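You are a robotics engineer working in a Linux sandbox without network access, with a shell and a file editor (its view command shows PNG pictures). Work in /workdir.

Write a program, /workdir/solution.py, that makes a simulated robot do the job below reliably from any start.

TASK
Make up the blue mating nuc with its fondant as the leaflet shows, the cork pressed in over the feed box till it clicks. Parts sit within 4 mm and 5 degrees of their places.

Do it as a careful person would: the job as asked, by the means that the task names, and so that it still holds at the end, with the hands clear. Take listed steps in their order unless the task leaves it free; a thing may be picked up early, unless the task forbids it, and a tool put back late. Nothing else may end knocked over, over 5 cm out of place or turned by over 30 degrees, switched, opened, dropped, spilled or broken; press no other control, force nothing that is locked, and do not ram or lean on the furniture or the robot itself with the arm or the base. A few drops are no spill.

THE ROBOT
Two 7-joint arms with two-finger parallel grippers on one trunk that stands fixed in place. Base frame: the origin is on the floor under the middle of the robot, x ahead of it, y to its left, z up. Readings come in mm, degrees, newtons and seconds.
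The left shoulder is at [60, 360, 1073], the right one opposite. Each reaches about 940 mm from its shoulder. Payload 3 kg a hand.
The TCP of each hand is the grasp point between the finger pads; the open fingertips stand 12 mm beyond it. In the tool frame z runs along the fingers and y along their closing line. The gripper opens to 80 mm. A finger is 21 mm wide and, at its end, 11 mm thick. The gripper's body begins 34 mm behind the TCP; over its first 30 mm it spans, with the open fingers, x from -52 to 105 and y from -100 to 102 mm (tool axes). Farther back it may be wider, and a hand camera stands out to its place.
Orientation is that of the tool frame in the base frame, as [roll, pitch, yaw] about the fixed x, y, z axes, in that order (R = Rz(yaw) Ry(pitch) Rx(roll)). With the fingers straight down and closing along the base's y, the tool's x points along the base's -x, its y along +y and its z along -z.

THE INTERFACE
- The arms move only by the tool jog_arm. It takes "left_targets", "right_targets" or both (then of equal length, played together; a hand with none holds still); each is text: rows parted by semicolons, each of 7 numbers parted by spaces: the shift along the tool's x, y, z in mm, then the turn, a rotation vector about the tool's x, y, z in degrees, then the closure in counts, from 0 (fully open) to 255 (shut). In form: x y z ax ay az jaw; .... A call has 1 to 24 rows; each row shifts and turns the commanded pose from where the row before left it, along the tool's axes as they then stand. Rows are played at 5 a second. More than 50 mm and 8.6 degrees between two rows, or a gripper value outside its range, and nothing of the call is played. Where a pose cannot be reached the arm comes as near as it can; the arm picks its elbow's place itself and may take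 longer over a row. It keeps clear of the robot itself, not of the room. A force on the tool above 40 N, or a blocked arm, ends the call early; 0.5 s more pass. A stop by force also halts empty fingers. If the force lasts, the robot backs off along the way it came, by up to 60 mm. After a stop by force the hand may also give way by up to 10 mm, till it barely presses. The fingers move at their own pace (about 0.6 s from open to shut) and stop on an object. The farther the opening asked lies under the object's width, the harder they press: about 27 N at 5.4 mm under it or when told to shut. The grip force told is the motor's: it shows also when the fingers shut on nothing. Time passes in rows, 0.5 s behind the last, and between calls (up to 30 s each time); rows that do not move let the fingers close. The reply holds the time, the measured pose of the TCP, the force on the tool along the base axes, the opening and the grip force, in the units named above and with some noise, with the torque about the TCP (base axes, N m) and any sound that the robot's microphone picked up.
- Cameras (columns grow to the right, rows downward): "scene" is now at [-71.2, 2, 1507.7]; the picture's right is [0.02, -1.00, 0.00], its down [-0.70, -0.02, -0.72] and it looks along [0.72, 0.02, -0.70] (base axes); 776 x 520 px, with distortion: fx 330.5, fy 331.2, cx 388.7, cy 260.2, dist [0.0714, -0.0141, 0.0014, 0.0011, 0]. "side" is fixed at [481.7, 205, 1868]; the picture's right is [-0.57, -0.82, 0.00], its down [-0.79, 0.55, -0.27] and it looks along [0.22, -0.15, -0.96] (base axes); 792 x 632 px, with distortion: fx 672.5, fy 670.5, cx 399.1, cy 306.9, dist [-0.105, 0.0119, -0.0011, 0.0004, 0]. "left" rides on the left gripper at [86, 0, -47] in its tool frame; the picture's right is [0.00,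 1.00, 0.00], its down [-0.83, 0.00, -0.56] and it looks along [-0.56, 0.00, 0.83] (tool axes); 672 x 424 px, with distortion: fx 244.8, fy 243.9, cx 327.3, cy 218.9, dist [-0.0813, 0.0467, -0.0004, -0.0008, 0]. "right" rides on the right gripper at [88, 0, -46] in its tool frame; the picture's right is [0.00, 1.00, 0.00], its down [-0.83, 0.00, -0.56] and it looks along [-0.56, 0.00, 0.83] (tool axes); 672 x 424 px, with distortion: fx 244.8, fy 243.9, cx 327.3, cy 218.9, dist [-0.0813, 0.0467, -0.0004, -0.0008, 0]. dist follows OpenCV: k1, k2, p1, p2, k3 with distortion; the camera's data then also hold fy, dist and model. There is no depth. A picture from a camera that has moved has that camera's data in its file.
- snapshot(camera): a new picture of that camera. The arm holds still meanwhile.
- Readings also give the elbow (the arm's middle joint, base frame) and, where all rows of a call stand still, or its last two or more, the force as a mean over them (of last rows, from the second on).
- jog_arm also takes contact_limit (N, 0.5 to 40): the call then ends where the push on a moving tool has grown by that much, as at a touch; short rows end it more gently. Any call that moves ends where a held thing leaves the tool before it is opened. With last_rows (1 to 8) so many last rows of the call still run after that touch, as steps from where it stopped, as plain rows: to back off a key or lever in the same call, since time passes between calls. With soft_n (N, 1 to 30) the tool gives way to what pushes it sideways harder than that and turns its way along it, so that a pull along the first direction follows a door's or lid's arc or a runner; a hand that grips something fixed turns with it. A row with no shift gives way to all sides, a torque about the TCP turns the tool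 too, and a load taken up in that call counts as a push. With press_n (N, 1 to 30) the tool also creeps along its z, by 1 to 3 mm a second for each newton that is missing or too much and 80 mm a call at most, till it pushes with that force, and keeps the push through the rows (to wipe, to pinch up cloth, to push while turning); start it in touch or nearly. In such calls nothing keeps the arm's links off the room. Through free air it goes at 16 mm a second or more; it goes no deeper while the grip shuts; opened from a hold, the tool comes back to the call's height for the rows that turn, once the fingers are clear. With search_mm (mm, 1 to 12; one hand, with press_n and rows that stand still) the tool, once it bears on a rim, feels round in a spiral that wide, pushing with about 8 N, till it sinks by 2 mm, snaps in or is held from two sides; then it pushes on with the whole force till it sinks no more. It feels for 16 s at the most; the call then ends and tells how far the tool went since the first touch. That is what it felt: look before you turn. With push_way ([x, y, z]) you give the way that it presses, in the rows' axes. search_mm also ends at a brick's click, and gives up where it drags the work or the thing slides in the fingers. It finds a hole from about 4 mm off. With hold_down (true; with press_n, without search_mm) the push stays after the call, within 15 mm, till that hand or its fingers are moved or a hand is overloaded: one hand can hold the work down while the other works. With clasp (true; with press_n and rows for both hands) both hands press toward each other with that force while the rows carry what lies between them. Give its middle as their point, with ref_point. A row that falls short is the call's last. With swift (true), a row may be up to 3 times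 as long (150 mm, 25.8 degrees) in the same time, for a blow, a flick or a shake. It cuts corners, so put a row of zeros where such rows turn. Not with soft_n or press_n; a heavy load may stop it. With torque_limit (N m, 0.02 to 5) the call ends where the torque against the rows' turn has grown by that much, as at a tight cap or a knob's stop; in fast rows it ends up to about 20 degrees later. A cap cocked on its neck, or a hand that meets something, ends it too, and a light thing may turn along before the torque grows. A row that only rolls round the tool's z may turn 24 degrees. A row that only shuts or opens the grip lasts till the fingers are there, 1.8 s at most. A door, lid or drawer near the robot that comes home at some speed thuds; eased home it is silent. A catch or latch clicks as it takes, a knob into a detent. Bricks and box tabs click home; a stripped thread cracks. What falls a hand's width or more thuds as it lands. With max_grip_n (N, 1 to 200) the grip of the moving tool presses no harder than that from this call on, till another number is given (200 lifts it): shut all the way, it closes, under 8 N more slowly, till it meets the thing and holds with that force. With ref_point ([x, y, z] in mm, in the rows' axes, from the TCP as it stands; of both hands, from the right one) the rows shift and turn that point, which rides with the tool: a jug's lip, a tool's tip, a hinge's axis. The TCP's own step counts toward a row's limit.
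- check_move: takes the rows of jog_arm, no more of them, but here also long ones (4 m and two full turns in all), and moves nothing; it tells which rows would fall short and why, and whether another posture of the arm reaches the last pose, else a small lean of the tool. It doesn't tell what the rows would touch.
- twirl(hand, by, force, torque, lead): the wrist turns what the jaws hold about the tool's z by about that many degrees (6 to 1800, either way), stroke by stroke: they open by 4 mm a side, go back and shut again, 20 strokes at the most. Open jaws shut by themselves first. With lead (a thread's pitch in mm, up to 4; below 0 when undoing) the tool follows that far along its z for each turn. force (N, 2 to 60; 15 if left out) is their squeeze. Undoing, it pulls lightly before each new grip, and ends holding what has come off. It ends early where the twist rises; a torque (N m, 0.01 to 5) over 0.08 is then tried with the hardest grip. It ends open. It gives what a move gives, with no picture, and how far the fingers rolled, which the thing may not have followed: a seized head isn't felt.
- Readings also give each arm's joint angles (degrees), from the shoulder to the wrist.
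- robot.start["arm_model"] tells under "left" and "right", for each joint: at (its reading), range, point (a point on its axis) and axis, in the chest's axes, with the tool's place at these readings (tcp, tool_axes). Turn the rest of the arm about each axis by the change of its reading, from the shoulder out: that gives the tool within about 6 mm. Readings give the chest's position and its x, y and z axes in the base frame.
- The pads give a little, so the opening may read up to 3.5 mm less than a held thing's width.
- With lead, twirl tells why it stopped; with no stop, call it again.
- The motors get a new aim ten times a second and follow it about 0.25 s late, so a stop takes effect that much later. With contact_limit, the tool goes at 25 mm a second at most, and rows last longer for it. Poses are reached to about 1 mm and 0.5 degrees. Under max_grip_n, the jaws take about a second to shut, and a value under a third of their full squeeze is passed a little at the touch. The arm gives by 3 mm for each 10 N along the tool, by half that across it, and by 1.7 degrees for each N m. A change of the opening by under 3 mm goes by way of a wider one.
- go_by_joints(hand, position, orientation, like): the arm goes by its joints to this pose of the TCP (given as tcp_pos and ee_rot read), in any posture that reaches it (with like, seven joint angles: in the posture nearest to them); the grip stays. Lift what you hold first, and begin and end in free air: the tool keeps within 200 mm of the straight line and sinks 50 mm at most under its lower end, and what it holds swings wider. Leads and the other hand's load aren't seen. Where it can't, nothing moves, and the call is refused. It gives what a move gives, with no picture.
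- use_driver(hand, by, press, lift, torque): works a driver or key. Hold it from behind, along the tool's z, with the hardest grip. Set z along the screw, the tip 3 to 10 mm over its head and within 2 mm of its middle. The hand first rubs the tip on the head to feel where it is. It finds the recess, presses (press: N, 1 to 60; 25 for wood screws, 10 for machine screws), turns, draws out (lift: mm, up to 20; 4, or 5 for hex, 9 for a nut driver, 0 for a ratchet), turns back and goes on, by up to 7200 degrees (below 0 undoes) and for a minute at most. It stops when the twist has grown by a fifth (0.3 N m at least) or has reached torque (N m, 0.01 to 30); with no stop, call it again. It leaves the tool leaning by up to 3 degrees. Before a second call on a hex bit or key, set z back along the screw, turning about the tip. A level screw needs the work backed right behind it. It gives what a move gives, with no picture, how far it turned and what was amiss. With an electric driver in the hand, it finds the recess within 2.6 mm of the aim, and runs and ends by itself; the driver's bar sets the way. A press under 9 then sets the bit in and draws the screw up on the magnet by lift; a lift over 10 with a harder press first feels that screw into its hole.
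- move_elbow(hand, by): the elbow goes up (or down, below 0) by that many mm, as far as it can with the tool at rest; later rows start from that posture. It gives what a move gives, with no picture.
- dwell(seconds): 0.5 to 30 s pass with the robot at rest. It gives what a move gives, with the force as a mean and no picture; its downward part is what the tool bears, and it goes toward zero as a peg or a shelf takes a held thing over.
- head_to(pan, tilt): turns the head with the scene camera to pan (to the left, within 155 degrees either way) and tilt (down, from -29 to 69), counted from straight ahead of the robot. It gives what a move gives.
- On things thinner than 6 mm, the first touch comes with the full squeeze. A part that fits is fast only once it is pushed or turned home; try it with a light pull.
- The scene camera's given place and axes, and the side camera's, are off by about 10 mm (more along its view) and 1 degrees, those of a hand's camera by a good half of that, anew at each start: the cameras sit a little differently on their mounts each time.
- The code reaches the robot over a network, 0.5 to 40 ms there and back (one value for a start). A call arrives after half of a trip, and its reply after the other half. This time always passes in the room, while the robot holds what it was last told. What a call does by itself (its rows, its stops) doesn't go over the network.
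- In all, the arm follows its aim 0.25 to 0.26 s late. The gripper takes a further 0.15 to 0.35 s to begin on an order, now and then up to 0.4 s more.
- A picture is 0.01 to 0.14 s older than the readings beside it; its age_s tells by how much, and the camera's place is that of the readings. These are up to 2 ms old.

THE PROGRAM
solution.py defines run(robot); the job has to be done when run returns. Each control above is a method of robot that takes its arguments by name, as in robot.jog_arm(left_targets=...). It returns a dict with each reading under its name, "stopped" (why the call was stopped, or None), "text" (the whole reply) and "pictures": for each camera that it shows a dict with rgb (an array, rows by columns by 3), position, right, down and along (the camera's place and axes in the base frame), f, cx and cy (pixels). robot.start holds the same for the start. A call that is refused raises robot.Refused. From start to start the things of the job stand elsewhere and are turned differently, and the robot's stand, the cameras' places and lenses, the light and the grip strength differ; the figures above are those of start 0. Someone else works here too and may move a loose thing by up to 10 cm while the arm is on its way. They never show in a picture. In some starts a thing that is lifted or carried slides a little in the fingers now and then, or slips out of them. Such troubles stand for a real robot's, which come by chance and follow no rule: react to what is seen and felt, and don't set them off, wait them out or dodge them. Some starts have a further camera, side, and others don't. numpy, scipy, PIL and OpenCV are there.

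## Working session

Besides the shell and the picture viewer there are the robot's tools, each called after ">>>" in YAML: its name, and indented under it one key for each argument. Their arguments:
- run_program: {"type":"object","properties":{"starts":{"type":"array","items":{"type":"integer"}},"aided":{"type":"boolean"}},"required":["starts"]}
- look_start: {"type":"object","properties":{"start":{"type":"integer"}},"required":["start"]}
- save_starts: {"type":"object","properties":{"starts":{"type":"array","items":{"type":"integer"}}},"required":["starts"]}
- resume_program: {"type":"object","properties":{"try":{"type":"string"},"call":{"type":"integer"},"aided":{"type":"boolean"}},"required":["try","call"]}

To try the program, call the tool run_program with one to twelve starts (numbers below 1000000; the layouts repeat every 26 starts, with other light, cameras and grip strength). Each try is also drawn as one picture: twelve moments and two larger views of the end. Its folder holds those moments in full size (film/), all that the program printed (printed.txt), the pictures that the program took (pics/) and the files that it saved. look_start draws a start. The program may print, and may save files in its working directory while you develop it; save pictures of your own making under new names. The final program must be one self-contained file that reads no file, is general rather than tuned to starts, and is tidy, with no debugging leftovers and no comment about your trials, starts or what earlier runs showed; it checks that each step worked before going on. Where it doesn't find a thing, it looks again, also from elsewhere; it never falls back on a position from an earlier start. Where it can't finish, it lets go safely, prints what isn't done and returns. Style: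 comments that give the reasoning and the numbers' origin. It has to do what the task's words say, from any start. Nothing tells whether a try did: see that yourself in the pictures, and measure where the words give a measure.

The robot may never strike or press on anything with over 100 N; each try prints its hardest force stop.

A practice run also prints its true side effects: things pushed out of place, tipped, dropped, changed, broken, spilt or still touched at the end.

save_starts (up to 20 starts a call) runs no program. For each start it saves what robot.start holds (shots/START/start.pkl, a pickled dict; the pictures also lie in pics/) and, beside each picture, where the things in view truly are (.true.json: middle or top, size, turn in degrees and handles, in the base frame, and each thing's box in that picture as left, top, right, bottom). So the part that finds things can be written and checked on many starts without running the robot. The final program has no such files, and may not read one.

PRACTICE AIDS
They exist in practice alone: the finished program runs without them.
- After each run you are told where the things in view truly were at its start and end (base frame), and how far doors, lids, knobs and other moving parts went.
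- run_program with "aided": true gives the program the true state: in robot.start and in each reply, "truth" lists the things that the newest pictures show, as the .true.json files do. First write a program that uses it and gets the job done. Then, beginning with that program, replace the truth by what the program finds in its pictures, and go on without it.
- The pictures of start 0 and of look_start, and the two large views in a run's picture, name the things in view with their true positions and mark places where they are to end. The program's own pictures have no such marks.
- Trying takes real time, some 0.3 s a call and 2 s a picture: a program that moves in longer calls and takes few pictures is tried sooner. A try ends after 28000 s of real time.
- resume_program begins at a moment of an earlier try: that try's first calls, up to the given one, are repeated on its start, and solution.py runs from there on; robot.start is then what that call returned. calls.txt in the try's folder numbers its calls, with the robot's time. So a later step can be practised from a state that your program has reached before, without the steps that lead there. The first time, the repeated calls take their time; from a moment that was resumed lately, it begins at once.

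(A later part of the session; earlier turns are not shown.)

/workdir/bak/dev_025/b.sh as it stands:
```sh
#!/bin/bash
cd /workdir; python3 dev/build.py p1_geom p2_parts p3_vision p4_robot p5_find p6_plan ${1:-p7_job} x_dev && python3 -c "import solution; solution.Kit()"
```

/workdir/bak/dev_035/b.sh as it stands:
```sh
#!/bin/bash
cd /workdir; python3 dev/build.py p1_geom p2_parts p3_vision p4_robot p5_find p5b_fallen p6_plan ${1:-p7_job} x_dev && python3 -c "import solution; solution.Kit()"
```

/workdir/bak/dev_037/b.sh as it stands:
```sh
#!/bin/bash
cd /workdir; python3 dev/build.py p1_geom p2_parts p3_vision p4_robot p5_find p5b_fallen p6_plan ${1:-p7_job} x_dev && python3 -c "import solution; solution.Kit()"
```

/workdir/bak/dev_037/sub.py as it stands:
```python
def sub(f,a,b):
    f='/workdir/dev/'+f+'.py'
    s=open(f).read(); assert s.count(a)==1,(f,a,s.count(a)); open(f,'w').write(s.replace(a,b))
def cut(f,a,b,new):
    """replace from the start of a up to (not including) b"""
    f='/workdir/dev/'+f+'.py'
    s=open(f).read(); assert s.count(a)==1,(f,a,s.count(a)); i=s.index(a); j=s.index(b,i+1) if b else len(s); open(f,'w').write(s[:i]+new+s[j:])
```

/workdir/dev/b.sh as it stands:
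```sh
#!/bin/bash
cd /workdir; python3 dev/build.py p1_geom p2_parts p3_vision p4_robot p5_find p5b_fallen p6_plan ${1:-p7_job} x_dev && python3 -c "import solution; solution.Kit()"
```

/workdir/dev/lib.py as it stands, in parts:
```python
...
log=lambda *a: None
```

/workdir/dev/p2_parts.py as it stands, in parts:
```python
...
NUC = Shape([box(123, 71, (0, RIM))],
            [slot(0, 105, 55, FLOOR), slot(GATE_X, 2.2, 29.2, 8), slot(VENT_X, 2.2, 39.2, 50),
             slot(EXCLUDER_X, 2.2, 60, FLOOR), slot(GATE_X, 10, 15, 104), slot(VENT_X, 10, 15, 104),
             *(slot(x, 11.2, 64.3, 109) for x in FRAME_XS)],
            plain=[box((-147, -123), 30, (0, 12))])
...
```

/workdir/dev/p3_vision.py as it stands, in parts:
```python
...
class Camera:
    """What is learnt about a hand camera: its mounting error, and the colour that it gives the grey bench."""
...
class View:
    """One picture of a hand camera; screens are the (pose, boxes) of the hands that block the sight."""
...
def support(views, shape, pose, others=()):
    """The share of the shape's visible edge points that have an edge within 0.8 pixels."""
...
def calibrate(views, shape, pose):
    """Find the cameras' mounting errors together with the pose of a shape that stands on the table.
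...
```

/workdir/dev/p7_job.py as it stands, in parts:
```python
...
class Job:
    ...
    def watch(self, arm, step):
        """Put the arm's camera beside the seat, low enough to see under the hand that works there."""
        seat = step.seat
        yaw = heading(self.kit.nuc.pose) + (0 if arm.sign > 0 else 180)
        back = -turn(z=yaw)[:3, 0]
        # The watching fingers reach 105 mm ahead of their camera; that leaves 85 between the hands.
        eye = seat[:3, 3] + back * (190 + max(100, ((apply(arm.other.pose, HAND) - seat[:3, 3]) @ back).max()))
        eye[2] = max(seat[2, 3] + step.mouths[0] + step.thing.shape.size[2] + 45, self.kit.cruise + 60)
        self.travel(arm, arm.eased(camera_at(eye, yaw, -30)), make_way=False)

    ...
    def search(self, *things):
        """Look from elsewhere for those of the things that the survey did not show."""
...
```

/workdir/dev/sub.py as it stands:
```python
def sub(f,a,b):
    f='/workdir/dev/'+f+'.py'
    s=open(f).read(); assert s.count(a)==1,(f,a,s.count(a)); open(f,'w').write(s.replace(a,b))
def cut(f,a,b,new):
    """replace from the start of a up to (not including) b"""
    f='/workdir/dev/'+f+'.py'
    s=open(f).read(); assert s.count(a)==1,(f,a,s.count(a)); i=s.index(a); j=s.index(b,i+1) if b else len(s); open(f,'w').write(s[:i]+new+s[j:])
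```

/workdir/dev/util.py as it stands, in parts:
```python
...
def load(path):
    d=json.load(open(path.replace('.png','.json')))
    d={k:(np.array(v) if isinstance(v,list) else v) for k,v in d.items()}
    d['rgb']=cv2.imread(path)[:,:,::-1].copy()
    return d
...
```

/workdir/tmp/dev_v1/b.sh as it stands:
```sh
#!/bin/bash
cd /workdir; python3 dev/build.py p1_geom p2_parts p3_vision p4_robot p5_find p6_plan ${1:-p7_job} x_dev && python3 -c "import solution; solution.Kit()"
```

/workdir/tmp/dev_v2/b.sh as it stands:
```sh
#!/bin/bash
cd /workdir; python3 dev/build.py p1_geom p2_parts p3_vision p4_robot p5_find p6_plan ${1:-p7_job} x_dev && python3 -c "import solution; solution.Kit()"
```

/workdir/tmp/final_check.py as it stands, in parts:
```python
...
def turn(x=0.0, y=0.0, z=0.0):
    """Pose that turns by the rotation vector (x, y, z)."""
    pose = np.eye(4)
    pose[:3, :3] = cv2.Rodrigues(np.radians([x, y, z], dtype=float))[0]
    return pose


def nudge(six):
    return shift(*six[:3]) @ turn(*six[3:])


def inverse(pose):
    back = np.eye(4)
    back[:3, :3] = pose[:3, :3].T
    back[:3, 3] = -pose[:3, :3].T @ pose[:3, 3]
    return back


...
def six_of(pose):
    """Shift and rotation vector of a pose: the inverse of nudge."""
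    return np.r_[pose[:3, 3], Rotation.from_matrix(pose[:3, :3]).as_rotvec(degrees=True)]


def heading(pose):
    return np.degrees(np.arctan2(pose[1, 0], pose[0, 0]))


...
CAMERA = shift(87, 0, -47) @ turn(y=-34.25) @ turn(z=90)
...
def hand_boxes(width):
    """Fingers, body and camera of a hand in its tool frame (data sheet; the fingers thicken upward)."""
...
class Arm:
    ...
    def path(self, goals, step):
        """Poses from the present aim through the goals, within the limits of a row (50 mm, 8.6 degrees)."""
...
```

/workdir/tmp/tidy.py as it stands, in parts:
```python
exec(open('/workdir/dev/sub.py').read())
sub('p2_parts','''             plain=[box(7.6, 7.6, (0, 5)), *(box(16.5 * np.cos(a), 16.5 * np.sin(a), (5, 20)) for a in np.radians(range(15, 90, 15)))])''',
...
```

View /workdir/tmp/a.png

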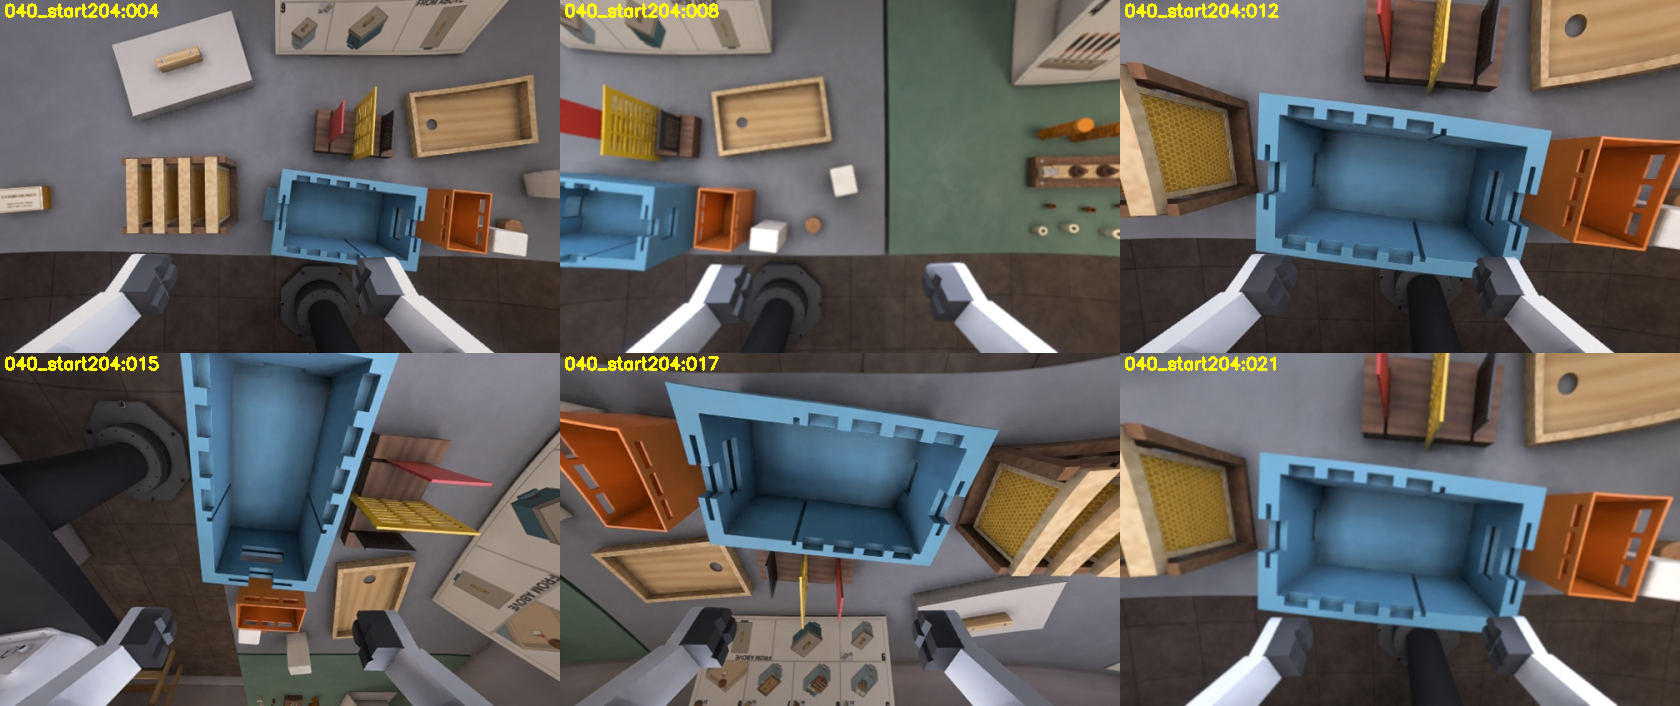

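```bash
cd /workdir && for r in 021_start131 024_start147 024_start156 025_start153 035_start136 036_start168 037_start182 037_start183 040_start192; do echo -n "$r: "; grep -h "^nuc\|^cal" runs/$r/log.txt | sed 's/array//g; s/  */ /g; s/\[(.*)\]//; s/ 740\. *-\?0\. *-\?0\.//' | cut -c1-34 | tr '\n' '|'; echo; done; grep -n "def calibrate" -A22 dev/p7_job.py; sed 's/array//g; s/  */ /g' runs/040_start209/log.txt | cut -c1-150 | awk '/STEP comb frame/{p++} p==4' | head -14
```

```text
021_start131: nuc [649.4 -1.3 81.2] 0.53|cal [642.3 6.3 81.1]  0.5324232081|nuc [642.7 6.8 -98.9] 0.94|cal [642.1 6.2 -98.8]  0.931208053|
024_start147: nuc [639.1 -4.2 101.3] 0.51|cal [629.8 16. 100.5]  0.522727272|nuc [629.7 15.3 -79.6] 0.86|cal [630. 16. -79.6]  0.9035087719|
024_start156: nuc [659.1 7.3 88.3] 0.53|cal [647.9 12.9 88.3]  0.265389876|nuc [647.9 13.5 -91.7] 0.97|cal [647.7 12.9 -91.8]  0.91836734|
025_start153: nuc [653.6 -47.1 88.2] 0.55|cal [645. -44.4 87.8]  0.568027210|nuc [645.1 -44.5 -92.1] 0.88|cal [645. -44.4 -92.4]  0.856|
035_start136: nuc [639.6 -74.7 -90.3] 0.85|cal [632.3 -70.9 -90.9]  0.2529510|nuc [623.4 -63.7 -91.8] 0.43|cal [632.4 -70.9 -90.9]  0.8778089|
036_start168: nuc [642.1 21.9 92.8] 0.58|cal [640.9 25.4 92.5]  0.557788944|nuc [640.6 26.4 -87.5] 0.84|cal [640.9 25.4 -87.6]  0.85084745|
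037_start182: nuc [649.7 3.2 88. ] 0.48|cal [647.9 13.2 88.3]  0.546551724|nuc [648.4 13.6 -91.6] 0.94|cal [648. 13.3 -91.7]  0.910162002|
037_start183: nuc [647.5 -0.4 -98.8] 0.77|cal [642.3 6.5 -99. ]  0.365638766|nuc [643. 12.4 -98.7] 0.61|cal [642.3 6.1 -98.7]  0.917366946|
040_start192: nuc [657.4 97.8 87.2] 0.54|cal [654.8 103.3 87.5]  0.55366269|nuc [653.9 103.1 -92.4] 0.94|cal [654.8 103.5 -92.8]  0.8698372|
137:    def calibrate(self):
138-        """Find the nuc, and measure on it how the cameras sit."""
139-        nuc = self.kit.nuc
140-        self.survey = self.overview()
141-        for view in self.survey:
142-            view.camera.grey = view.bench_colour()
143-        for view in itertools.chain(self.survey, self.other_views()):
144-            # Before this the edges are a few pixels off, so a lower credit has to do.
145-            pose, worth = find(self.kit, nuc, [view], None)
146-            log("nuc", pose is not None and six_of(pose), round(worth, 2))  # dev
147-            if worth > 0.4:
148-                close = [view for arm in self.rig.arms for view in self.views_round(arm, pose[:3, 3])]
149-                pose = calibrate(close, NUC, pose)
150-                log("cal", six_of(pose), [six_of(a.camera.error) for a in self.rig.arms], min(support([v], NUC, pose) for v in close))  # dev
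151-                if min(support([view], NUC, pose) for view in close) > 0.6:
152-                    nuc.pose = pose
153-                    return
154-        raise Trouble("the nuc is not to be seen")
155-
156-    def take_stock(self):
157-        """Find in the survey everything that is not yet built in."""
158-        kit = self.kit
159-        last = {thing: thing.pose for thing in kit.things if not thing.placed}
STEP comb frame t 484.7
 plan left [635.8 359.4 856. 0. 0. 7.2] open 36 price 4.0
 at left 492.1 [636. 359. 987. 0. 0. 7.] [ 45. 15. -47. 118. 13. 52. -2.]
 [v45]
 see comb frame [-0.8 0. -0.2] 0.97
 [v46]
 see comb frame [-0.3 0.2 -0.1] 0.98
 grip 19.2 20 41.1 [-0.7, -0.2, 0.4]
 HEARD 504.0 ['heard: thud, thud'] thud, thud
 STOP left row 12 (left hand): the held thing left the tool [656. 93.8 972. ] goal [655.8 91.9 972. ] [-0.1, 0.1, 0.5]
TROUBLE comb frame the part slipped out t 504.0
 at left 510.5 [ 654. 280. 1112. -0. 34. -180.] [ 42. -6. -34. 131. -21. 22. -156.]
 elbow [ 42. -6. -34. 131. -21. 22. -156.]
 elbow [ 42. -6. -34. 131. -21. 22. -156.]
```

```bash
cd /workdir && sed 's/array//g; s/  */ /g' runs/040_start204/log.txt | grep -n "TROUBLE\|thud\|found slotted\|STOP\|untwist\|fallen\|plan " | cut -c1-150 | tail -32
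```

```text
133: plan left [812.8 157.9 847.8 0. -10. -3.7] open 19 price 3.3
153:TROUBLE entrance gate the arm does not get there t 246.5
167: STOP left row 11 (left hand): the force on the tool changed by as muc [815.1 157.9 848.8] goal [817.6 158.9 844.5] [0.2, 0.0, 0.2]
180: found slotted block [807.2 103.4 86.4] 0.89
186: fallen (([817.4, 157.8, 801.4]), ([ 0.2, -0.4, 100. ])) 0.88
191: fallen (([817.1, 157.4, 800.7]), ([ -0.1, -0.4, 100. ])) 0.85
194: plan left [815.2 157.5 847.5 0.1 -9.8 -3.3] open 19 price 3.3
199:TROUBLE entrance gate the entrance gate is not where it was t 332.4
212: found slotted block [807.3 103.4 86.4] 0.91
218: fallen (([817.5, 157.8, 803.5]), ([ 1.2, 0.7, 100. ])) 0.79
223: fallen (([817.1, 157.5, 800.9]), ([ 0.4, 0.3, 100. ])) 0.91
226: plan left [815.1 157.4 847.7 0.2 -9.8 -3.2] open 19 price 3.3
248:TROUBLE entrance gate the arm does not get there t 402.6
275: found slotted block [807.2 103.5 86.4] 1.0
281: fallen (([818.3, 160.4, 803.5]), ([ 5.1, 1.2, 99.9])) 0.85
286: fallen (([818. , 160.2, 801. ]), ([ 4.2, -0.1, 99.9])) 0.91
289: plan left [ 816.1 162.3 847.8 2.4 9.9 -183.3] open 19 price 3.7
309:TROUBLE entrance gate the arm does not get there t 503.6
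326: STOP left row 10 (left hand): the force on the tool changed by as muc [817.8 161.1 848.3] goal [815. 160.4 846.5] [-0.5, -0.7, 0.5]
341: found slotted block [807. 103.8 86.4] 0.94
347: fallen (([819.7, 162.9, 812.8]), ([10.5, 0.9, 99.4])) 0.71
352: fallen (([819.5, 161.1, 800.5]), ([ 6.9, 0.5, 99.8])) 0.85
355: plan left [818.5 164.4 847.3 -4. -5.3 -3.2] open 19 price 3.4
374:TROUBLE entrance gate the arm does not get there t 612.5
401: found slotted block [807.2 103.8 86.4] 0.95
407: fallen (([822.3, 161.7, 803.3]), ([ 8.6, 0.8, 99.6])) 0.92
408: untwist 666.1 [ -2. -13. 2. 129. 0. 64. -0.]
413: fallen (([822. , 161.4, 801.1]), ([-7.6, -0.1, 99.7])) 0.88
416: plan left [820.1 165.1 847.8 -4.4 -10. -3.2] open 19 price 3.3
437:TROUBLE entrance gate the arm does not get there t 716.5
438: HEARD 719.7 ['heard: thud'] thud
451: STOP left row 4 (left hand): the force on the tool changed by as much [813.1 166.3 866.7] goal [813.9 165.9 848.1] [0.2, -0.5, 0.0]
```

```bash
cd /workdir && export OMP_NUM_THREADS=1 && python3 - <<'E'
exec(open('/workdir/dev/sub.py').read())
sub('p7_job','''                pose = calibrate(close, NUC, pose)
''','''                pose = calibrate(close, NUC, pose)
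                # Its outline is the same end for end; only now do its notches and slots tell which end is which.
                pose = calibrate(close, NUC, max(pose, pose @ turn(z=180), key=lambda way: support(close, NUC, way)))
''')
sub('p7_job','for view in close) > 0.6:','for view in close) > 0.7:')
sub('p7_job','''        yaw = heading(self.kit.nuc.pose) + (0 if arm.sign > 0 else 180)
''','''        yaw = -90 * arm.sign + (heading(self.kit.nuc.pose) + 45) % 90 - 45  # square to the nuc, from the arm's own side
''')
E
cat runs/040_start204/pics/012_left.json | cut -c1-600; cat > tmp/tc.py <<'E'
exec(open('dev/lib.py').read())
import json,re
for r in sys.argv[1:]:
    fs=[f for f in sorted(glob.glob(f'runs/{r}/pics/*.json')) if not os.path.basename(f).startswith('000')][2:8]
    cams={'left':Camera(),'right':Camera()};close=[]
    for f in fs:
        j=json.load(open(f)); j['rgb']=cv2.imread(f[:-4]+'png')[:,:,::-1]
        v=View(j,cams[f[:-5].split('_')[-1]],[]); v.screens=[(v.told@inverse(CAMERA),hand_boxes(80)[:9])]; close.append(v)
    first=[l for l in open(f'runs/{r}/log.txt') if l.startswith('nuc')][0]
    pose=nudge(np.array(re.search(r'\[(.*)\]',first).group(1).split(),float))
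    t=time.time();pose=calibrate(close,NUC,pose);a=min(support([v],NUC,pose) for v in close);h=heading(pose)
    both=[support(close,NUC,w) for w in(pose,pose@turn(z=180))]
    pose=calibrate(close,NUC,max(pose,pose@turn(z=180),key=lambda way:support(close,NUC,way)))
    print(r,'first %.0f %.2f'%(h,a),'ends %.2f %.2f'%tuple(both),'then',six_of(pose)[[0,1,5]].round(1),'%.2f'%min(support([v],NUC,pose) for v in close),'%.0fs'%(time.time()-t))
E
python3 tmp/tc.py 040_start204 040_start192 037_start182 037_start183 036_start168 035_start136 025_start153 024_start156 040_start202 040_start205
```

```text
{"position": [679.1, 154.3, 1040.3], "right": [0.0009, -1.0, -0.0047], "down": [-0.9869, -0.0017, 0.1613], "along": [-0.1613, 0.0044, -0.9869], "f": 244.8, "cx": 327.3, "cy": 218.9, "fy": 243.9, "dist": [-0.0813, 0.0467, -0.0004, -0.0008, 0], "model": "radial", "age_s": 0.039}
040_start204 first 83 0.40 ends 0.54 0.71 then [638.2 149.  -96.7] 0.41 4s
040_start192 first 87 0.34 ends 0.57 0.77 then [654.9 103.6 -92.1] 0.47 3s
037_start182 first 89 0.31 ends 0.56 0.82 then [648.   13.1 -91.3] 0.47 4s
037_start183 first -99 0.29 ends 0.67 0.49 then [642.8   5.9 -99. ] 0.55 4s
036_start168 first 93 0.31 ends 0.53 0.74 then [640.6  25.  -86.7] 0.39 3s
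035_start136 first -91 0.21 ends 0.64 0.45 then [632.8 -70.4 -91.2] 0.42 3sTraceback (most recent call last):
  File "/workdir/tmp/tc.py", line 11, in <module>
    t=time.time();pose=calibrate(close,NUC,pose);a=min(support([v],NUC,pose) for v in close);h=heading(pose)
                       ~~~~~~~~~^^^^^^^^^^^^^^^^
  File "<string>", line 251, in calibrate
  File "<string>", line 188, in solve
  File "<string>", line 247, in misses
ValueError: need at least one array to concatenate
```

```bash
cd /workdir && bash dev/b.sh; df -h /workdir | tail -1
```

```text
/dev/vda        252G   14G   69G  17% /
```

>>> run_program:
  starts: [204,212,213,214,215,216,217,218,219,220,221,222]
  aided: false

```text
start 204: the program ran to its end; ended at 694 s after 431 calls; force stops 3, the hardest at 52 N; side effects: none; picture: runs/041_start204/film.png
truly, at the start (base frame, mm): mating nuc middle [639.0, 161.0, 800.0], turned -97.0 degrees; comb frame middle [673.0, 514.0, 811.0], turned -88.0 degrees; comb frame middle [674.0, 469.0, 811.0], turned -88.0 degrees; comb frame middle [675.0, 424.0, 811.0], turned -88.0 degrees; comb frame middle [677.0, 379.0, 811.0], turned -88.0 degrees; entrance gate middle [811.0, 160.0, 801.0], turned -94.0 degrees; queen excluder middle [807.0, 105.0, 799.0], turned -94.0 degrees; vent screen middle [804.0, 50.0, 780.0], turned -94.0 degrees; feed box middle [634.0, -72.0, 790.0], turned -95.0 degrees; fondant block middle [704.0, -302.0, 783.0], turned 12.0 degrees; fondant block middle [594.0, -155.0, 783.0], turned -96.0 degrees; inner cover middle [845.0, -149.0, 750.0], turned 98.0 degrees; nuc roof middle [949.0, 472.0, 769.0], turned 107.0 degrees; cork middle [609.0, -240.0, 750.0], turned 51.0 degrees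; frame stand middle [675.0, 446.0, 796.0], turned -88.0 degrees
truly, at the end (base frame, mm): mating nuc middle [639.0, 161.0, 800.0], turned -96.0 degrees; comb frame middle [637.0, 136.0, 812.0], turned 84.0 degrees; comb frame middle [642.0, 202.0, 812.0], turned -96.0 degrees; comb frame middle [641.0, 170.0, 812.0], turned -96.0 degrees; comb frame middle [645.0, 235.0, 812.0], turned -96.0 degrees; entrance gate middle [649.0, 263.0, 803.0], turned -96.0 degrees; queen excluder middle [635.0, 117.0, 805.0], turned -96.0 degrees; vent screen middle [626.0, 36.0, 824.0], turned -96.0 degrees; feed box middle [630.0, 81.0, 802.0], turned 84.0 degrees; fondant block middle [653.0, 78.0, 799.0], turned 84.0 degrees; fondant block middle [607.0, 81.0, 799.0], turned -96.0 degrees; inner cover middle [637.0, 150.0, 870.0], turned -96.0 degrees; nuc roof middle [638.0, 148.0, 880.0], turned 84.0 degrees; cork middle [630.0, 80.0, 869.0], turned -145.0 degrees; comb honey pack middle [655.0, 820.0, 749.0], turned -85.0 degrees; frame stand middle [670.0, 444.0, 796.0], turned -91.0 degrees
The nuc is made up.

start 212: the program ran to its end; ended at 671 s after 417 calls; force stops 0; side effects: none; picture: runs/041_start212/film.png
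truly, at the start (base frame, mm): mating nuc middle [636.0, 104.0, 800.0], turned -87.0 degrees; comb frame middle [634.0, 461.0, 811.0], turned -82.0 degrees; comb frame middle [640.0, 416.0, 811.0], turned -82.0 degrees; comb frame middle [646.0, 372.0, 811.0], turned -82.0 degrees; comb frame middle [652.0, 327.0, 811.0], turned -82.0 degrees; entrance gate middle [813.0, 153.0, 801.0], turned -83.0 degrees; queen excluder middle [819.0, 98.0, 799.0], turned -83.0 degrees; vent screen middle [826.0, 43.0, 780.0], turned -83.0 degrees; feed box middle [693.0, -112.0, 790.0], turned 81.0 degrees; fondant block middle [644.0, -288.0, 783.0], turned -85.0 degrees; fondant block middle [730.0, -208.0, 783.0], turned -39.0 degrees; inner cover middle [902.0, -148.0, 750.0], turned 92.0 degrees; nuc roof middle [875.0, 364.0, 769.0], turned -97.0 degrees; cork middle [752.0, -308.0, 750.0], turned -99.0 degrees; frame stand middle [643.0, 394.0, 796.0], turned -82.0 degrees; slotted block middle [820.0, 96.0, 753.0], turned -83.0 degrees
truly, at the end (base frame, mm): mating nuc middle [635.0, 104.0, 800.0], turned -87.0 degrees; comb frame middle [635.0, 113.0, 812.0], turned -87.0 degrees; comb frame middle [633.0, 147.0, 812.0], turned 93.0 degrees; comb frame middle [632.0, 179.0, 812.0], turned 92.0 degrees; comb frame middle [637.0, 80.0, 812.0], turned 93.0 degrees; entrance gate middle [629.0, 205.0, 803.0], turned -87.0 degrees; queen excluder middle [638.0, 60.0, 805.0], turned -87.0 degrees; vent screen middle [641.0, -21.0, 824.0], turned -87.0 degrees; feed box middle [638.0, 24.0, 802.0], turned -87.0 degrees; fondant block middle [616.0, 23.0, 799.0], turned -87.0 degrees; fondant block middle [661.0, 25.0, 799.0], turned 92.0 degrees; inner cover middle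 [636.0, 92.0, 870.0], turned -87.0 degrees; nuc roof middle [635.0, 91.0, 880.0], turned -87.0 degrees; cork middle [639.0, 22.0, 869.0], turned 154.0 degrees; comb honey pack middle [655.0, 770.0, 749.0], turned -85.0 degrees; frame stand middle [643.0, 394.0, 796.0], turned -82.0 degrees
The nuc is made up.

start 213: the program ran to its end; ended at 629 s after 385 calls; force stops 0; side effects: none; picture: runs/041_start213/film.png
truly, at the start (base frame, mm): mating nuc middle [638.0, -58.0, 800.0], turned -88.0 degrees; comb frame middle [666.0, 276.0, 811.0], turned -95.0 degrees; comb frame middle [662.0, 231.0, 811.0], turned -95.0 degrees; comb frame middle [658.0, 186.0, 811.0], turned -95.0 degrees; comb frame middle [653.0, 142.0, 811.0], turned -95.0 degrees; entrance gate middle [861.0, -9.0, 801.0], turned -81.0 degrees; queen excluder middle [870.0, -64.0, 799.0], turned -81.0 degrees; vent screen middle [879.0, -119.0, 780.0], turned -81.0 degrees; feed box middle [612.0, -350.0, 790.0], turned 173.0 degrees; fondant block middle [702.0, -247.0, 783.0], turned 72.0 degrees; fondant block middle [654.0, -472.0, 783.0], turned -83.0 degrees; inner cover middle [857.0, -339.0, 750.0], turned -91.0 degrees; nuc roof middle [839.0, 194.0, 769.0], turned -92.0 degrees; cork middle [735.0, -419.0, 750.0], turned 38.0 degrees; frame stand middle [660.0, 209.0, 796.0], turned -95.0 degrees
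truly, at the end (base frame, mm): mating nuc middle [637.0, -58.0, 800.0], turned -88.0 degrees; comb frame middle [638.0, -83.0, 812.0], turned 93.0 degrees; comb frame middle [637.0, -48.0, 812.0], turned 92.0 degrees; comb frame middle [634.0, 17.0, 812.0], turned 92.0 degrees; comb frame middle [634.0, -15.0, 812.0], turned 92.0 degrees; entrance gate middle [633.0, 44.0, 803.0], turned -88.0 degrees; queen excluder middle [639.0, -102.0, 805.0], turned -87.0 degrees; vent screen middle [641.0, -184.0, 824.0], turned -87.0 degrees; feed box middle [640.0, -138.0, 802.0], turned 92.0 degrees; fondant block middle [663.0, -138.0, 799.0], turned 92.0 degrees; fondant block middle [616.0, -140.0, 799.0], turned 92.0 degrees; inner cover middle [638.0, -72.0, 870.0], turned -88.0 degrees; nuc roof middle [637.0, -71.0, 880.0], turned -87.0 degrees; cork middle [641.0, -142.0, 869.0], turned -139.0 degrees; comb honey pack middle [655.0, 620.0, 749.0], turned -85.0 degrees; brown gift box right inner wall middle [690.0, 753.0, 741.0], turned to -0.0 degrees (shut 90.0, open 0.0)
truly, parts that move: brown gift box right inner wall turns from 90 (shut) to 0 (open) degrees: -0 at the start, -0 to -0 on the way, -0 at the end
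The nuc is made up.

start 214: the program ran to its end; ended at 598 s after 375 calls; force stops 0; side effects: none; picture: runs/041_start214/film.png
truly, at the start (base frame, mm): mating nuc middle [632.0, -59.0, 800.0], turned -91.0 degrees; comb frame middle [621.0, 301.0, 811.0], turned -81.0 degrees; comb frame middle [629.0, 257.0, 811.0], turned -81.0 degrees; comb frame middle [636.0, 212.0, 811.0], turned -81.0 degrees; comb frame middle [643.0, 168.0, 811.0], turned -81.0 degrees; entrance gate middle [805.0, -34.0, 801.0], turned -87.0 degrees; queen excluder middle [807.0, -89.0, 799.0], turned -87.0 degrees; vent screen middle [810.0, -145.0, 780.0], turned -87.0 degrees; feed box middle [658.0, -256.0, 790.0], turned -76.0 degrees; fondant block middle [557.0, -288.0, 783.0], turned 89.0 degrees; fondant block middle [709.0, -356.0, 783.0], turned -147.0 degrees; inner cover middle [851.0, -429.0, 750.0], turned 90.0 degrees; nuc roof middle [889.0, 169.0, 769.0], turned 81.0 degrees; cork middle [623.0, -491.0, 750.0], turned 117.0 degrees; frame stand middle [632.0, 235.0, 796.0], turned -81.0 degrees
truly, at the end (base frame, mm): mating nuc middle [632.0, -59.0, 800.0], turned -91.0 degrees; comb frame middle [632.0, -84.0, 812.0], turned 89.0 degrees; comb frame middle [634.0, -17.0, 812.0], turned 89.0 degrees; comb frame middle [633.0, -51.0, 812.0], turned -91.0 degrees; comb frame middle [634.0, 16.0, 812.0], turned 89.0 degrees; entrance gate middle [634.0, 43.0, 803.0], turned 89.0 degrees; queen excluder middle [631.0, -103.0, 805.0], turned -91.0 degrees; vent screen middle [631.0, -185.0, 824.0], turned -91.0 degrees; feed box middle [632.0, -141.0, 802.0], turned -91.0 degrees; fondant block middle [606.0, -140.0, 799.0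], turned 89.0 degrees; fondant block middle [656.0, -140.0, 799.0], turned -91.0 degrees; inner cover middle [633.0, -72.0, 870.0], turned -90.0 degrees; nuc roof middle [633.0, -72.0, 880.0], turned 89.0 degrees; cork middle [633.0, -142.0, 869.0], turned 17.0 degrees; comb honey pack middle [655.0, 620.0, 749.0], turned -85.0 degrees; brown gift box right inner wall middle [690.0, 753.0, 741.0], turned to -0.0 degrees (shut 90.0, open 0.0)
truly, parts that move: brown gift box right inner wall turns from 90 (shut) to 0 (open) degrees: -0 at the start, -0 to -0 on the way, -0 at the end
The nuc is made up.

start 215: the program ran to its end; ended at 586 s after 356 calls; force stops 0; side effects: none; picture: runs/041_start215/film.png
truly, at the start (base frame, mm): mating nuc middle [654.0, 39.0, 800.0], turned -92.0 degrees; comb frame middle [668.0, 424.0, 811.0], turned -92.0 degrees; comb frame middle [667.0, 379.0, 811.0], turned -92.0 degrees; comb frame middle [665.0, 334.0, 811.0], turned -92.0 degrees; comb frame middle [663.0, 289.0, 811.0], turned -92.0 degrees; entrance gate middle [834.0, 33.0, 801.0], turned -71.0 degrees; queen excluder middle [852.0, -20.0, 799.0], turned -71.0 degrees; vent screen middle [871.0, -72.0, 780.0], turned -71.0 degrees; feed box middle [628.0, -155.0, 790.0], turned -87.0 degrees; fondant block middle [667.0, -250.0, 783.0], turned -162.0 degrees; fondant block middle [650.0, -325.0, 783.0], turned -70.0 degrees; inner cover middle [839.0, -295.0, 750.0], turned -110.0 degrees; nuc roof middle [855.0, 308.0, 769.0], turned -92.0 degrees; cork middle [632.0, -399.0, 750.0], turned 81.0 degrees; frame stand middle [666.0, 356.0, 796.0], turned -92.0 degrees
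truly, at the end (base frame, mm): mating nuc middle [655.0, 39.0, 800.0], turned -92.0 degrees; comb frame middle [656.0, 81.0, 812.0], turned 88.0 degrees; comb frame middle [659.0, 113.0, 812.0], turned 88.0 degrees; comb frame middle [656.0, 48.0, 812.0], turned 88.0 degrees; comb frame middle [653.0, 15.0, 812.0], turned 88.0 degrees; entrance gate middle [658.0, 141.0, 803.0], turned -93.0 degrees; queen excluder middle [654.0, -5.0, 805.0], turned -92.0 degrees; vent screen middle [650.0, -87.0, 824.0], turned -92.0 degrees; feed box middle [652.0, -41.0, 802.0], turned -92.0 degrees; fondant block middle [675.0, -42.0, 799.0], turned -93.0 degrees; fondant block middle [628.0, -41.0, 799.0], turned -93.0 degrees; inner cover middle [654.0, 27.0, 870.0], turned -92.0 degrees; nuc roof middle [654.0, 27.0, 880.0], turned -92.0 degrees; cork middle [651.0, -43.0, 869.0], turned -71.0 degrees; comb honey pack middle [655.0, 720.0, 749.0], turned -85.0 degrees; brown gift box right inner wall middle [690.0, 853.0, 741.0], turned to -0.0 degrees (shut 90.0, open 0.0)
truly, parts that move: brown gift box right inner wall turns from 90 (shut) to 0 (open) degrees: -0 at the start, -0 to -0 on the way, -0 at the end
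The nuc is made up.

start 216: the program ran to its end; ended at 638 s after 372 calls; force stops 0; side effects: none; picture: runs/041_start216/film.png
truly, at the start (base frame, mm): mating nuc middle [658.0, -172.0, 800.0], turned -79.0 degrees; comb frame middle [641.0, 170.0, 811.0], turned -88.0 degrees; comb frame middle [643.0, 125.0, 811.0], turned -88.0 degrees; comb frame middle [644.0, 80.0, 811.0], turned -88.0 degrees; comb frame middle [646.0, 35.0, 811.0], turned -88.0 degrees; entrance gate middle [830.0, -86.0, 801.0], turned -84.0 degrees; queen excluder middle [836.0, -141.0, 799.0], turned -84.0 degrees; vent screen middle [842.0, -196.0, 780.0], turned -84.0 degrees; feed box middle [614.0, -469.0, 790.0], turned 171.0 degrees; fondant block middle [895.0, -285.0, 783.0], turned 68.0 degrees; fondant block middle [597.0, -591.0, 783.0], turned 140.0 degrees; inner cover middle [920.0, -483.0, 750.0], turned 12.0 degrees; nuc roof middle [831.0, 195.0, 769.0], turned 84.0 degrees; cork middle [726.0, -429.0, 750.0], turned 175.0 degrees; frame stand middle [643.0, 103.0, 796.0], turned -88.0 degrees
truly, at the end (base frame, mm): mating nuc middle [659.0, -172.0, 800.0], turned -79.0 degrees; comb frame middle [645.0, -99.0, 812.0], turned 101.0 degrees; comb frame middle [657.0, -164.0, 812.0], turned 101.0 degrees; comb frame middle [663.0, -196.0, 812.0], turned 101.0 degrees; comb frame middle [650.0, -131.0, 812.0], turned 101.0 degrees; entrance gate middle [640.0, -72.0, 803.0], turned 101.0 degrees; queen excluder middle [667.0, -215.0, 805.0], turned 101.0 degrees; vent screen middle [682.0, -296.0, 824.0], turned 101.0 degrees; feed box middle [674.0, -253.0, 802.0], turned 101.0 degrees; fondant block middle [698.0, -248.0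, 799.0], turned 101.0 degrees; fondant block middle [651.0, -258.0, 799.0], turned -80.0 degrees; inner cover middle [662.0, -184.0, 870.0], turned -79.0 degrees; nuc roof middle [661.0, -184.0, 880.0], turned 101.0 degrees; cork middle [676.0, -253.0, 869.0], turned 55.0 degrees; brown gift box right front ear middle [612.0, 724.0, 741.0], turned to -0.0 degrees (shut 90.0, open 0.0); brown gift box right inner wall middle [690.0, 653.0, 741.0], turned to -0.0 degrees (shut 90.0, open 0.0)
truly, parts that move: brown gift box right front ear turns from 90 (shut) to 0 (open) degrees: -0 at the start, -0 to -0 on the way, -0 at the end; brown gift box right inner wall turns from 90 (shut) to 0 (open) degrees: -0 at the start, -0 to -0 on the way, -0 at the end
The nuc is made up.

start 217: the program ran to its end; ended at 604 s after 376 calls; force stops 0; side effects: none; picture: runs/041_start217/film.png
truly, at the start (base frame, mm): mating nuc middle [660.0, 92.0, 800.0], turned -90.0 degrees; comb frame middle [648.0, 413.0, 811.0], turned -96.0 degrees; comb frame middle [643.0, 369.0, 811.0], turned -96.0 degrees; comb frame middle [637.0, 324.0, 811.0], turned -96.0 degrees; comb frame middle [632.0, 279.0, 811.0], turned -96.0 degrees; entrance gate middle [808.0, 146.0, 801.0], turned -82.0 degrees; queen excluder middle [816.0, 91.0, 799.0], turned -82.0 degrees; vent screen middle [823.0, 36.0, 780.0], turned -82.0 degrees; feed box middle [622.0, -142.0, 790.0], turned 166.0 degrees; fondant block middle [629.0, -271.0, 783.0], turned -22.0 degrees; fondant block middle [706.0, -185.0, 783.0], turned 88.0 degrees; inner cover middle [845.0, -176.0, 750.0], turned -87.0 degrees; nuc roof middle [847.0, 338.0, 769.0], turned -98.0 degrees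; cork middle [554.0, 28.0, 750.0], turned -87.0 degrees; frame stand middle [640.0, 346.0, 796.0], turned -96.0 degrees
truly, at the end (base frame, mm): mating nuc middle [660.0, 92.0, 800.0], turned -90.0 degrees; comb frame middle [660.0, 133.0, 812.0], turned 90.0 degrees; comb frame middle [660.0, 167.0, 812.0], turned 90.0 degrees; comb frame middle [659.0, 67.0, 812.0], turned 90.0 degrees; comb frame middle [659.0, 101.0, 812.0], turned -89.0 degrees; entrance gate middle [659.0, 194.0, 803.0], turned 90.0 degrees; queen excluder middle [661.0, 48.0, 805.0], turned -90.0 degrees; vent screen middle [661.0, -34.0, 824.0], turned -90.0 degrees; feed box middle [661.0, 11.0, 802.0], turned -90.0 degrees; fondant block middle [637.0, 11.0, 799.0], turned 90.0 degrees; fondant block middle [685.0, 12.0, 799.0], turned 90.0 degrees; inner cover middle [660.0, 79.0, 870.0], turned -90.0 degrees; nuc roof middle [659.0, 79.0, 880.0], turned -90.0 degrees; cork middle [660.0, 9.0, 869.0], turned 4.0 degrees; comb honey pack middle [655.0, 770.0, 749.0], turned -85.0 degrees; brown gift box right inner wall middle [690.0, 903.0, 741.0], turned to -0.0 degrees (shut 90.0, open 0.0)
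truly, parts that move: brown gift box right inner wall turns from 90 (shut) to 0 (open) degrees: -0 at the start, -0 to -0 on the way, -0 at the end
The nuc is made up.

start 218: the program ran to its end; ended at 658 s after 403 calls; force stops 0; side effects: none; picture: runs/041_start218/film.png
truly, at the start (base frame, mm): mating nuc middle [655.0, 115.0, 800.0], turned -93.0 degrees; comb frame middle [661.0, 439.0, 811.0], turned -96.0 degrees; comb frame middle [656.0, 394.0, 811.0], turned -96.0 degrees; comb frame middle [651.0, 350.0, 811.0], turned -96.0 degrees; comb frame middle [647.0, 305.0, 811.0], turned -96.0 degrees; entrance gate middle [832.0, 116.0, 801.0], turned -65.0 degrees; queen excluder middle [855.0, 66.0, 799.0], turned -65.0 degrees; vent screen middle [879.0, 16.0, 780.0], turned -65.0 degrees; feed box middle [634.0, -163.0, 790.0], turned -89.0 degrees; fondant block middle [768.0, -366.0, 783.0], turned 121.0 degrees; fondant block middle [591.0, -379.0, 783.0], turned 17.0 degrees; inner cover middle [814.0, -190.0, 750.0], turned -89.0 degrees; nuc roof middle [847.0, 344.0, 769.0], turned -89.0 degrees; cork middle [636.0, -305.0, 750.0], turned 47.0 degrees; frame stand middle [654.0, 372.0, 796.0], turned -96.0 degrees
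truly, at the end (base frame, mm): mating nuc middle [655.0, 115.0, 800.0], turned -93.0 degrees; comb frame middle [657.0, 158.0, 812.0], turned 87.0 degrees; comb frame middle [660.0, 191.0, 812.0], turned -93.0 degrees; comb frame middle [656.0, 124.0, 812.0], turned 88.0 degrees; comb frame middle [654.0, 91.0, 812.0], turned 88.0 degrees; entrance gate middle [660.0, 217.0, 803.0], turned 87.0 degrees; queen excluder middle [653.0, 72.0, 805.0], turned 87.0 degrees; vent screen middle [650.0, -11.0, 824.0], turned -93.0 degrees; feed box middle [652.0, 33.0, 802.0], turned 87.0 degrees; fondant block middle [627.0, 35.0, 799.0], turned -92.0 degrees; fondant block middle [676.0, 32.0, 799.0], turned 87.0 degrees; inner cover middle [654.0, 103.0, 870.0], turned -93.0 degrees; nuc roof middle [654.0, 103.0, 880.0], turned -93.0 degrees; cork middle [651.0, 33.0, 869.0], turned 64.0 degrees; comb honey pack middle [655.0, 770.0, 749.0], turned -85.0 degrees; frame stand middle [654.0, 372.0, 796.0], turned -96.0 degrees
The nuc is made up.

start 219: the program ran to its end; ended at 621 s after 394 calls; force stops 0; side effects: none; picture: runs/041_start219/film.png
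truly, at the start (base frame, mm): mating nuc middle [629.0, -67.0, 800.0], turned -88.0 degrees; comb frame middle [630.0, 281.0, 811.0], turned -82.0 degrees; comb frame middle [636.0, 236.0, 811.0], turned -82.0 degrees; comb frame middle [643.0, 192.0, 811.0], turned -82.0 degrees; comb frame middle [649.0, 147.0, 811.0], turned -82.0 degrees; entrance gate middle [800.0, -45.0, 801.0], turned -95.0 degrees; queen excluder middle [795.0, -100.0, 799.0], turned -95.0 degrees; vent screen middle [790.0, -155.0, 780.0], turned -95.0 degrees; feed box middle [649.0, -268.0, 790.0], turned -91.0 degrees; fondant block middle [680.0, -360.0, 783.0], turned -28.0 degrees; fondant block middle [571.0, -414.0, 783.0], turned 118.0 degrees; inner cover middle [860.0, -398.0, 750.0], turned 62.0 degrees; nuc roof middle [833.0, 233.0, 769.0], turned -90.0 degrees; cork middle [667.0, -456.0, 750.0], turned 127.0 degrees; frame stand middle [640.0, 214.0, 796.0], turned -82.0 degrees
truly, at the end (base frame, mm): mating nuc middle [629.0, -67.0, 800.0], turned -88.0 degrees; comb frame middle [630.0, -91.0, 812.0], turned 92.0 degrees; comb frame middle [628.0, -58.0, 812.0], turned 92.0 degrees; comb frame middle [627.0, 8.0, 812.0], turned 92.0 degrees; comb frame middle [627.0, -24.0, 812.0], turned 92.0 degrees; entrance gate middle [625.0, 35.0, 803.0], turned 92.0 degrees; queen excluder middle [630.0, -110.0, 805.0], turned -88.0 degrees; vent screen middle [634.0, -193.0, 824.0], turned 92.0 degrees; feed box middle [632.0, -146.0, 802.0], turned -88.0 degrees; fondant block middle [655.0, -147.0, 799.0], turned 91.0 degrees; fondant block middle [608.0, -149.0, 799.0], turned -88.0 degrees; inner cover middle [631.0, -79.0, 870.0], turned -88.0 degrees; nuc roof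 middle [630.0, -80.0, 880.0], turned -88.0 degrees; cork middle [633.0, -149.0, 869.0], turned -11.0 degrees; comb honey pack middle [655.0, 620.0, 749.0], turned -85.0 degrees; brown gift box right inner wall middle [690.0, 753.0, 741.0], turned to -0.0 degrees (shut 90.0, open 0.0)
truly, parts that move: brown gift box right inner wall turns from 90 (shut) to 0 (open) degrees: -0 at the start, -0 to -0 on the way, -0 at the end
The nuc is made up.

start 220: the program ran to its end; ended at 643 s after 408 calls; force stops 0; side effects: none; picture: runs/041_start220/film.png
truly, at the start (base frame, mm): mating nuc middle [641.0, 37.0, 800.0], turned -88.0 degrees; comb frame middle [640.0, 366.0, 811.0], turned -87.0 degrees; comb frame middle [643.0, 321.0, 811.0], turned -87.0 degrees; comb frame middle [645.0, 276.0, 811.0], turned -87.0 degrees; comb frame middle [648.0, 231.0, 811.0], turned -87.0 degrees; entrance gate middle [789.0, 95.0, 801.0], turned -84.0 degrees; queen excluder middle [795.0, 40.0, 799.0], turned -84.0 degrees; vent screen middle [800.0, -16.0, 780.0], turned -84.0 degrees; feed box middle [643.0, -172.0, 790.0], turned 77.0 degrees; fondant block middle [623.0, -383.0, 783.0], turned 81.0 degrees; fondant block middle [751.0, -261.0, 783.0], turned 71.0 degrees; inner cover middle [883.0, -213.0, 750.0], turned -93.0 degrees; nuc roof middle [862.0, 323.0, 769.0], turned -92.0 degrees; cork middle [760.0, -132.0, 750.0], turned 39.0 degrees; frame stand middle [644.0, 298.0, 796.0], turned -87.0 degrees
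truly, at the end (base frame, mm): mating nuc middle [641.0, 36.0, 800.0], turned -87.0 degrees; comb frame middle [636.0, 111.0, 812.0], turned -87.0 degrees; comb frame middle [642.0, 12.0, 812.0], turned 93.0 degrees; comb frame middle [639.0, 45.0, 812.0], turned 93.0 degrees; comb frame middle [639.0, 78.0, 812.0], turned 92.0 degrees; entrance gate middle [635.0, 138.0, 803.0], turned 93.0 degrees; queen excluder middle [644.0, -8.0, 805.0], turned -87.0 degrees; vent screen middle [647.0, -90.0, 824.0], turned 93.0 degrees; feed box middle [645.0, -45.0, 802.0], turned 93.0 degrees; fondant block middle [621.0, -46.0, 799.0], turned 93.0 degrees; fondant block middle [668.0, -45.0, 799.0], turned 93.0 degrees; inner cover middle [641.0, 24.0, 870.0], turned -87.0 degrees; nuc roof middle [641.0, 23.0, 880.0], turned -87.0 degrees; cork middle [645.0, -46.0, 869.0], turned -28.0 degrees; comb honey pack middle [655.0, 720.0, 749.0], turned -85.0 degrees; brown gift box right inner wall middle [690.0, 853.0, 741.0], turned to -0.0 degrees (shut 90.0, open 0.0)
truly, parts that move: brown gift box right inner wall turns from 90 (shut) to 0 (open) degrees: -0 at the start, -0 to -0 on the way, -0 at the end
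The nuc is made up.

start 221: the program ran to its end; ended at 613 s after 379 calls; force stops 0; side effects: none; picture: runs/041_start221/film.png
truly, at the start (base frame, mm): mating nuc middle [659.0, 56.0, 800.0], turned -87.0 degrees; comb frame middle [625.0, 372.0, 811.0], turned -87.0 degrees; comb frame middle [628.0, 327.0, 811.0], turned -87.0 degrees; comb frame middle [630.0, 282.0, 811.0], turned -87.0 degrees; comb frame middle [633.0, 237.0, 811.0], turned -87.0 degrees; entrance gate middle [816.0, 82.0, 801.0], turned -95.0 degrees; queen excluder middle [812.0, 27.0, 799.0], turned -95.0 degrees; vent screen middle [807.0, -28.0, 780.0], turned -95.0 degrees; feed box middle [608.0, -164.0, 790.0], turned 31.0 degrees; fondant block middle [630.0, -345.0, 783.0], turned -16.0 degrees; fondant block middle [714.0, -228.0, 783.0], turned -63.0 degrees; inner cover middle [863.0, -238.0, 750.0], turned -102.0 degrees; nuc roof middle [852.0, 292.0, 769.0], turned -95.0 degrees; cork middle [730.0, -355.0, 750.0], turned 75.0 degrees; frame stand middle [629.0, 305.0, 796.0], turned -87.0 degrees
truly, at the end (base frame, mm): mating nuc middle [659.0, 57.0, 800.0], turned -87.0 degrees; comb frame middle [655.0, 132.0, 812.0], turned 93.0 degrees; comb frame middle [658.0, 65.0, 812.0], turned -87.0 degrees; comb frame middle [660.0, 32.0, 812.0], turned 93.0 degrees; comb frame middle [657.0, 98.0, 812.0], turned -86.0 degrees; entrance gate middle [653.0, 158.0, 803.0], turned -87.0 degrees; queen excluder middle [662.0, 13.0, 805.0], turned 93.0 degrees; vent screen middle [665.0, -69.0, 824.0], turned 93.0 degrees; feed box middle [663.0, -24.0, 802.0], turned 94.0 degrees; fondant block middle [687.0, -22.0, 799.0], turned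 94.0 degrees; fondant block middle [640.0, -26.0, 799.0], turned 93.0 degrees; inner cover middle [659.0, 45.0, 870.0], turned -87.0 degrees; nuc roof middle [659.0, 44.0, 880.0], turned -87.0 degrees; cork middle [662.0, -25.0, 869.0], turned 158.0 degrees; comb honey pack middle [655.0, 720.0, 749.0], turned -85.0 degrees; brown gift box right inner wall middle [690.0, 853.0, 741.0], turned to -0.0 degrees (shut 90.0, open 0.0)
truly, parts that move: brown gift box right inner wall turns from 90 (shut) to 0 (open) degrees: -0 at the start, -0 to -0 on the way, -0 at the end
The nuc is made up.

start 222: the program ran to its end; ended at 676 s after 438 calls; force stops 0; side effects: none; picture: runs/041_start222/film.png
truly, at the start (base frame, mm): mating nuc middle [633.0, -73.0, 800.0], turned -89.0 degrees; comb frame middle [644.0, 283.0, 811.0], turned -97.0 degrees; comb frame middle [639.0, 238.0, 811.0], turned -97.0 degrees; comb frame middle [634.0, 194.0, 811.0], turned -97.0 degrees; comb frame middle [629.0, 149.0, 811.0], turned -97.0 degrees; entrance gate middle [845.0, -27.0, 801.0], turned -113.0 degrees; queen excluder middle [823.0, -78.0, 799.0], turned -113.0 degrees; vent screen middle [802.0, -130.0, 780.0], turned -113.0 degrees; feed box middle [609.0, -301.0, 790.0], turned -140.0 degrees; fondant block middle [570.0, -512.0, 783.0], turned 13.0 degrees; fondant block middle [778.0, -526.0, 783.0], turned 157.0 degrees; inner cover middle [833.0, -330.0, 750.0], turned -94.0 degrees; nuc roof middle [846.0, 315.0, 769.0], turned 76.0 degrees; cork middle [644.0, -476.0, 750.0], turned 81.0 degrees; frame stand middle [637.0, 216.0, 796.0], turned -97.0 degrees
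truly, at the end (base frame, mm): mating nuc middle [634.0, -74.0, 800.0], turned -89.0 degrees; comb frame middle [634.0, -65.0, 812.0], turned -89.0 degrees; comb frame middle [635.0, -99.0, 812.0], turned 91.0 degrees; comb frame middle [632.0, 0.0, 812.0], turned -88.0 degrees; comb frame middle [634.0, -33.0, 812.0], turned 91.0 degrees; entrance gate middle [630.0, 27.0, 803.0], turned -89.0 degrees; queen excluder middle [634.0, -118.0, 805.0], turned -89.0 degrees; vent screen middle [637.0, -200.0, 824.0], turned 91.0 degrees; feed box middle [636.0, -155.0, 802.0], turned -89.0 degrees; fondant block middle [612.0, -156.0, 799.0], turned 92.0 degrees; fondant block middle [660.0, -154.0, 799.0], turned -88.0 degrees; inner cover middle [635.0, -85.0, 870.0], turned -89.0 degrees; nuc roof middle [635.0, -87.0, 880.0], turned 91.0 degrees; cork middle [636.0, -155.0, 869.0], turned -58.0 degrees; comb honey pack middle [655.0, 620.0, 749.0], turned -85.0 degrees; brown gift box right inner wall middle [690.0, 753.0, 741.0], turned to -0.0 degrees (shut 90.0, open 0.0)
truly, parts that move: brown gift box right inner wall turns from 90 (shut) to 0 (open) degrees: -0 at the start, -0 to -0 on the way, -0 at the end
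The nuc is made up.
```

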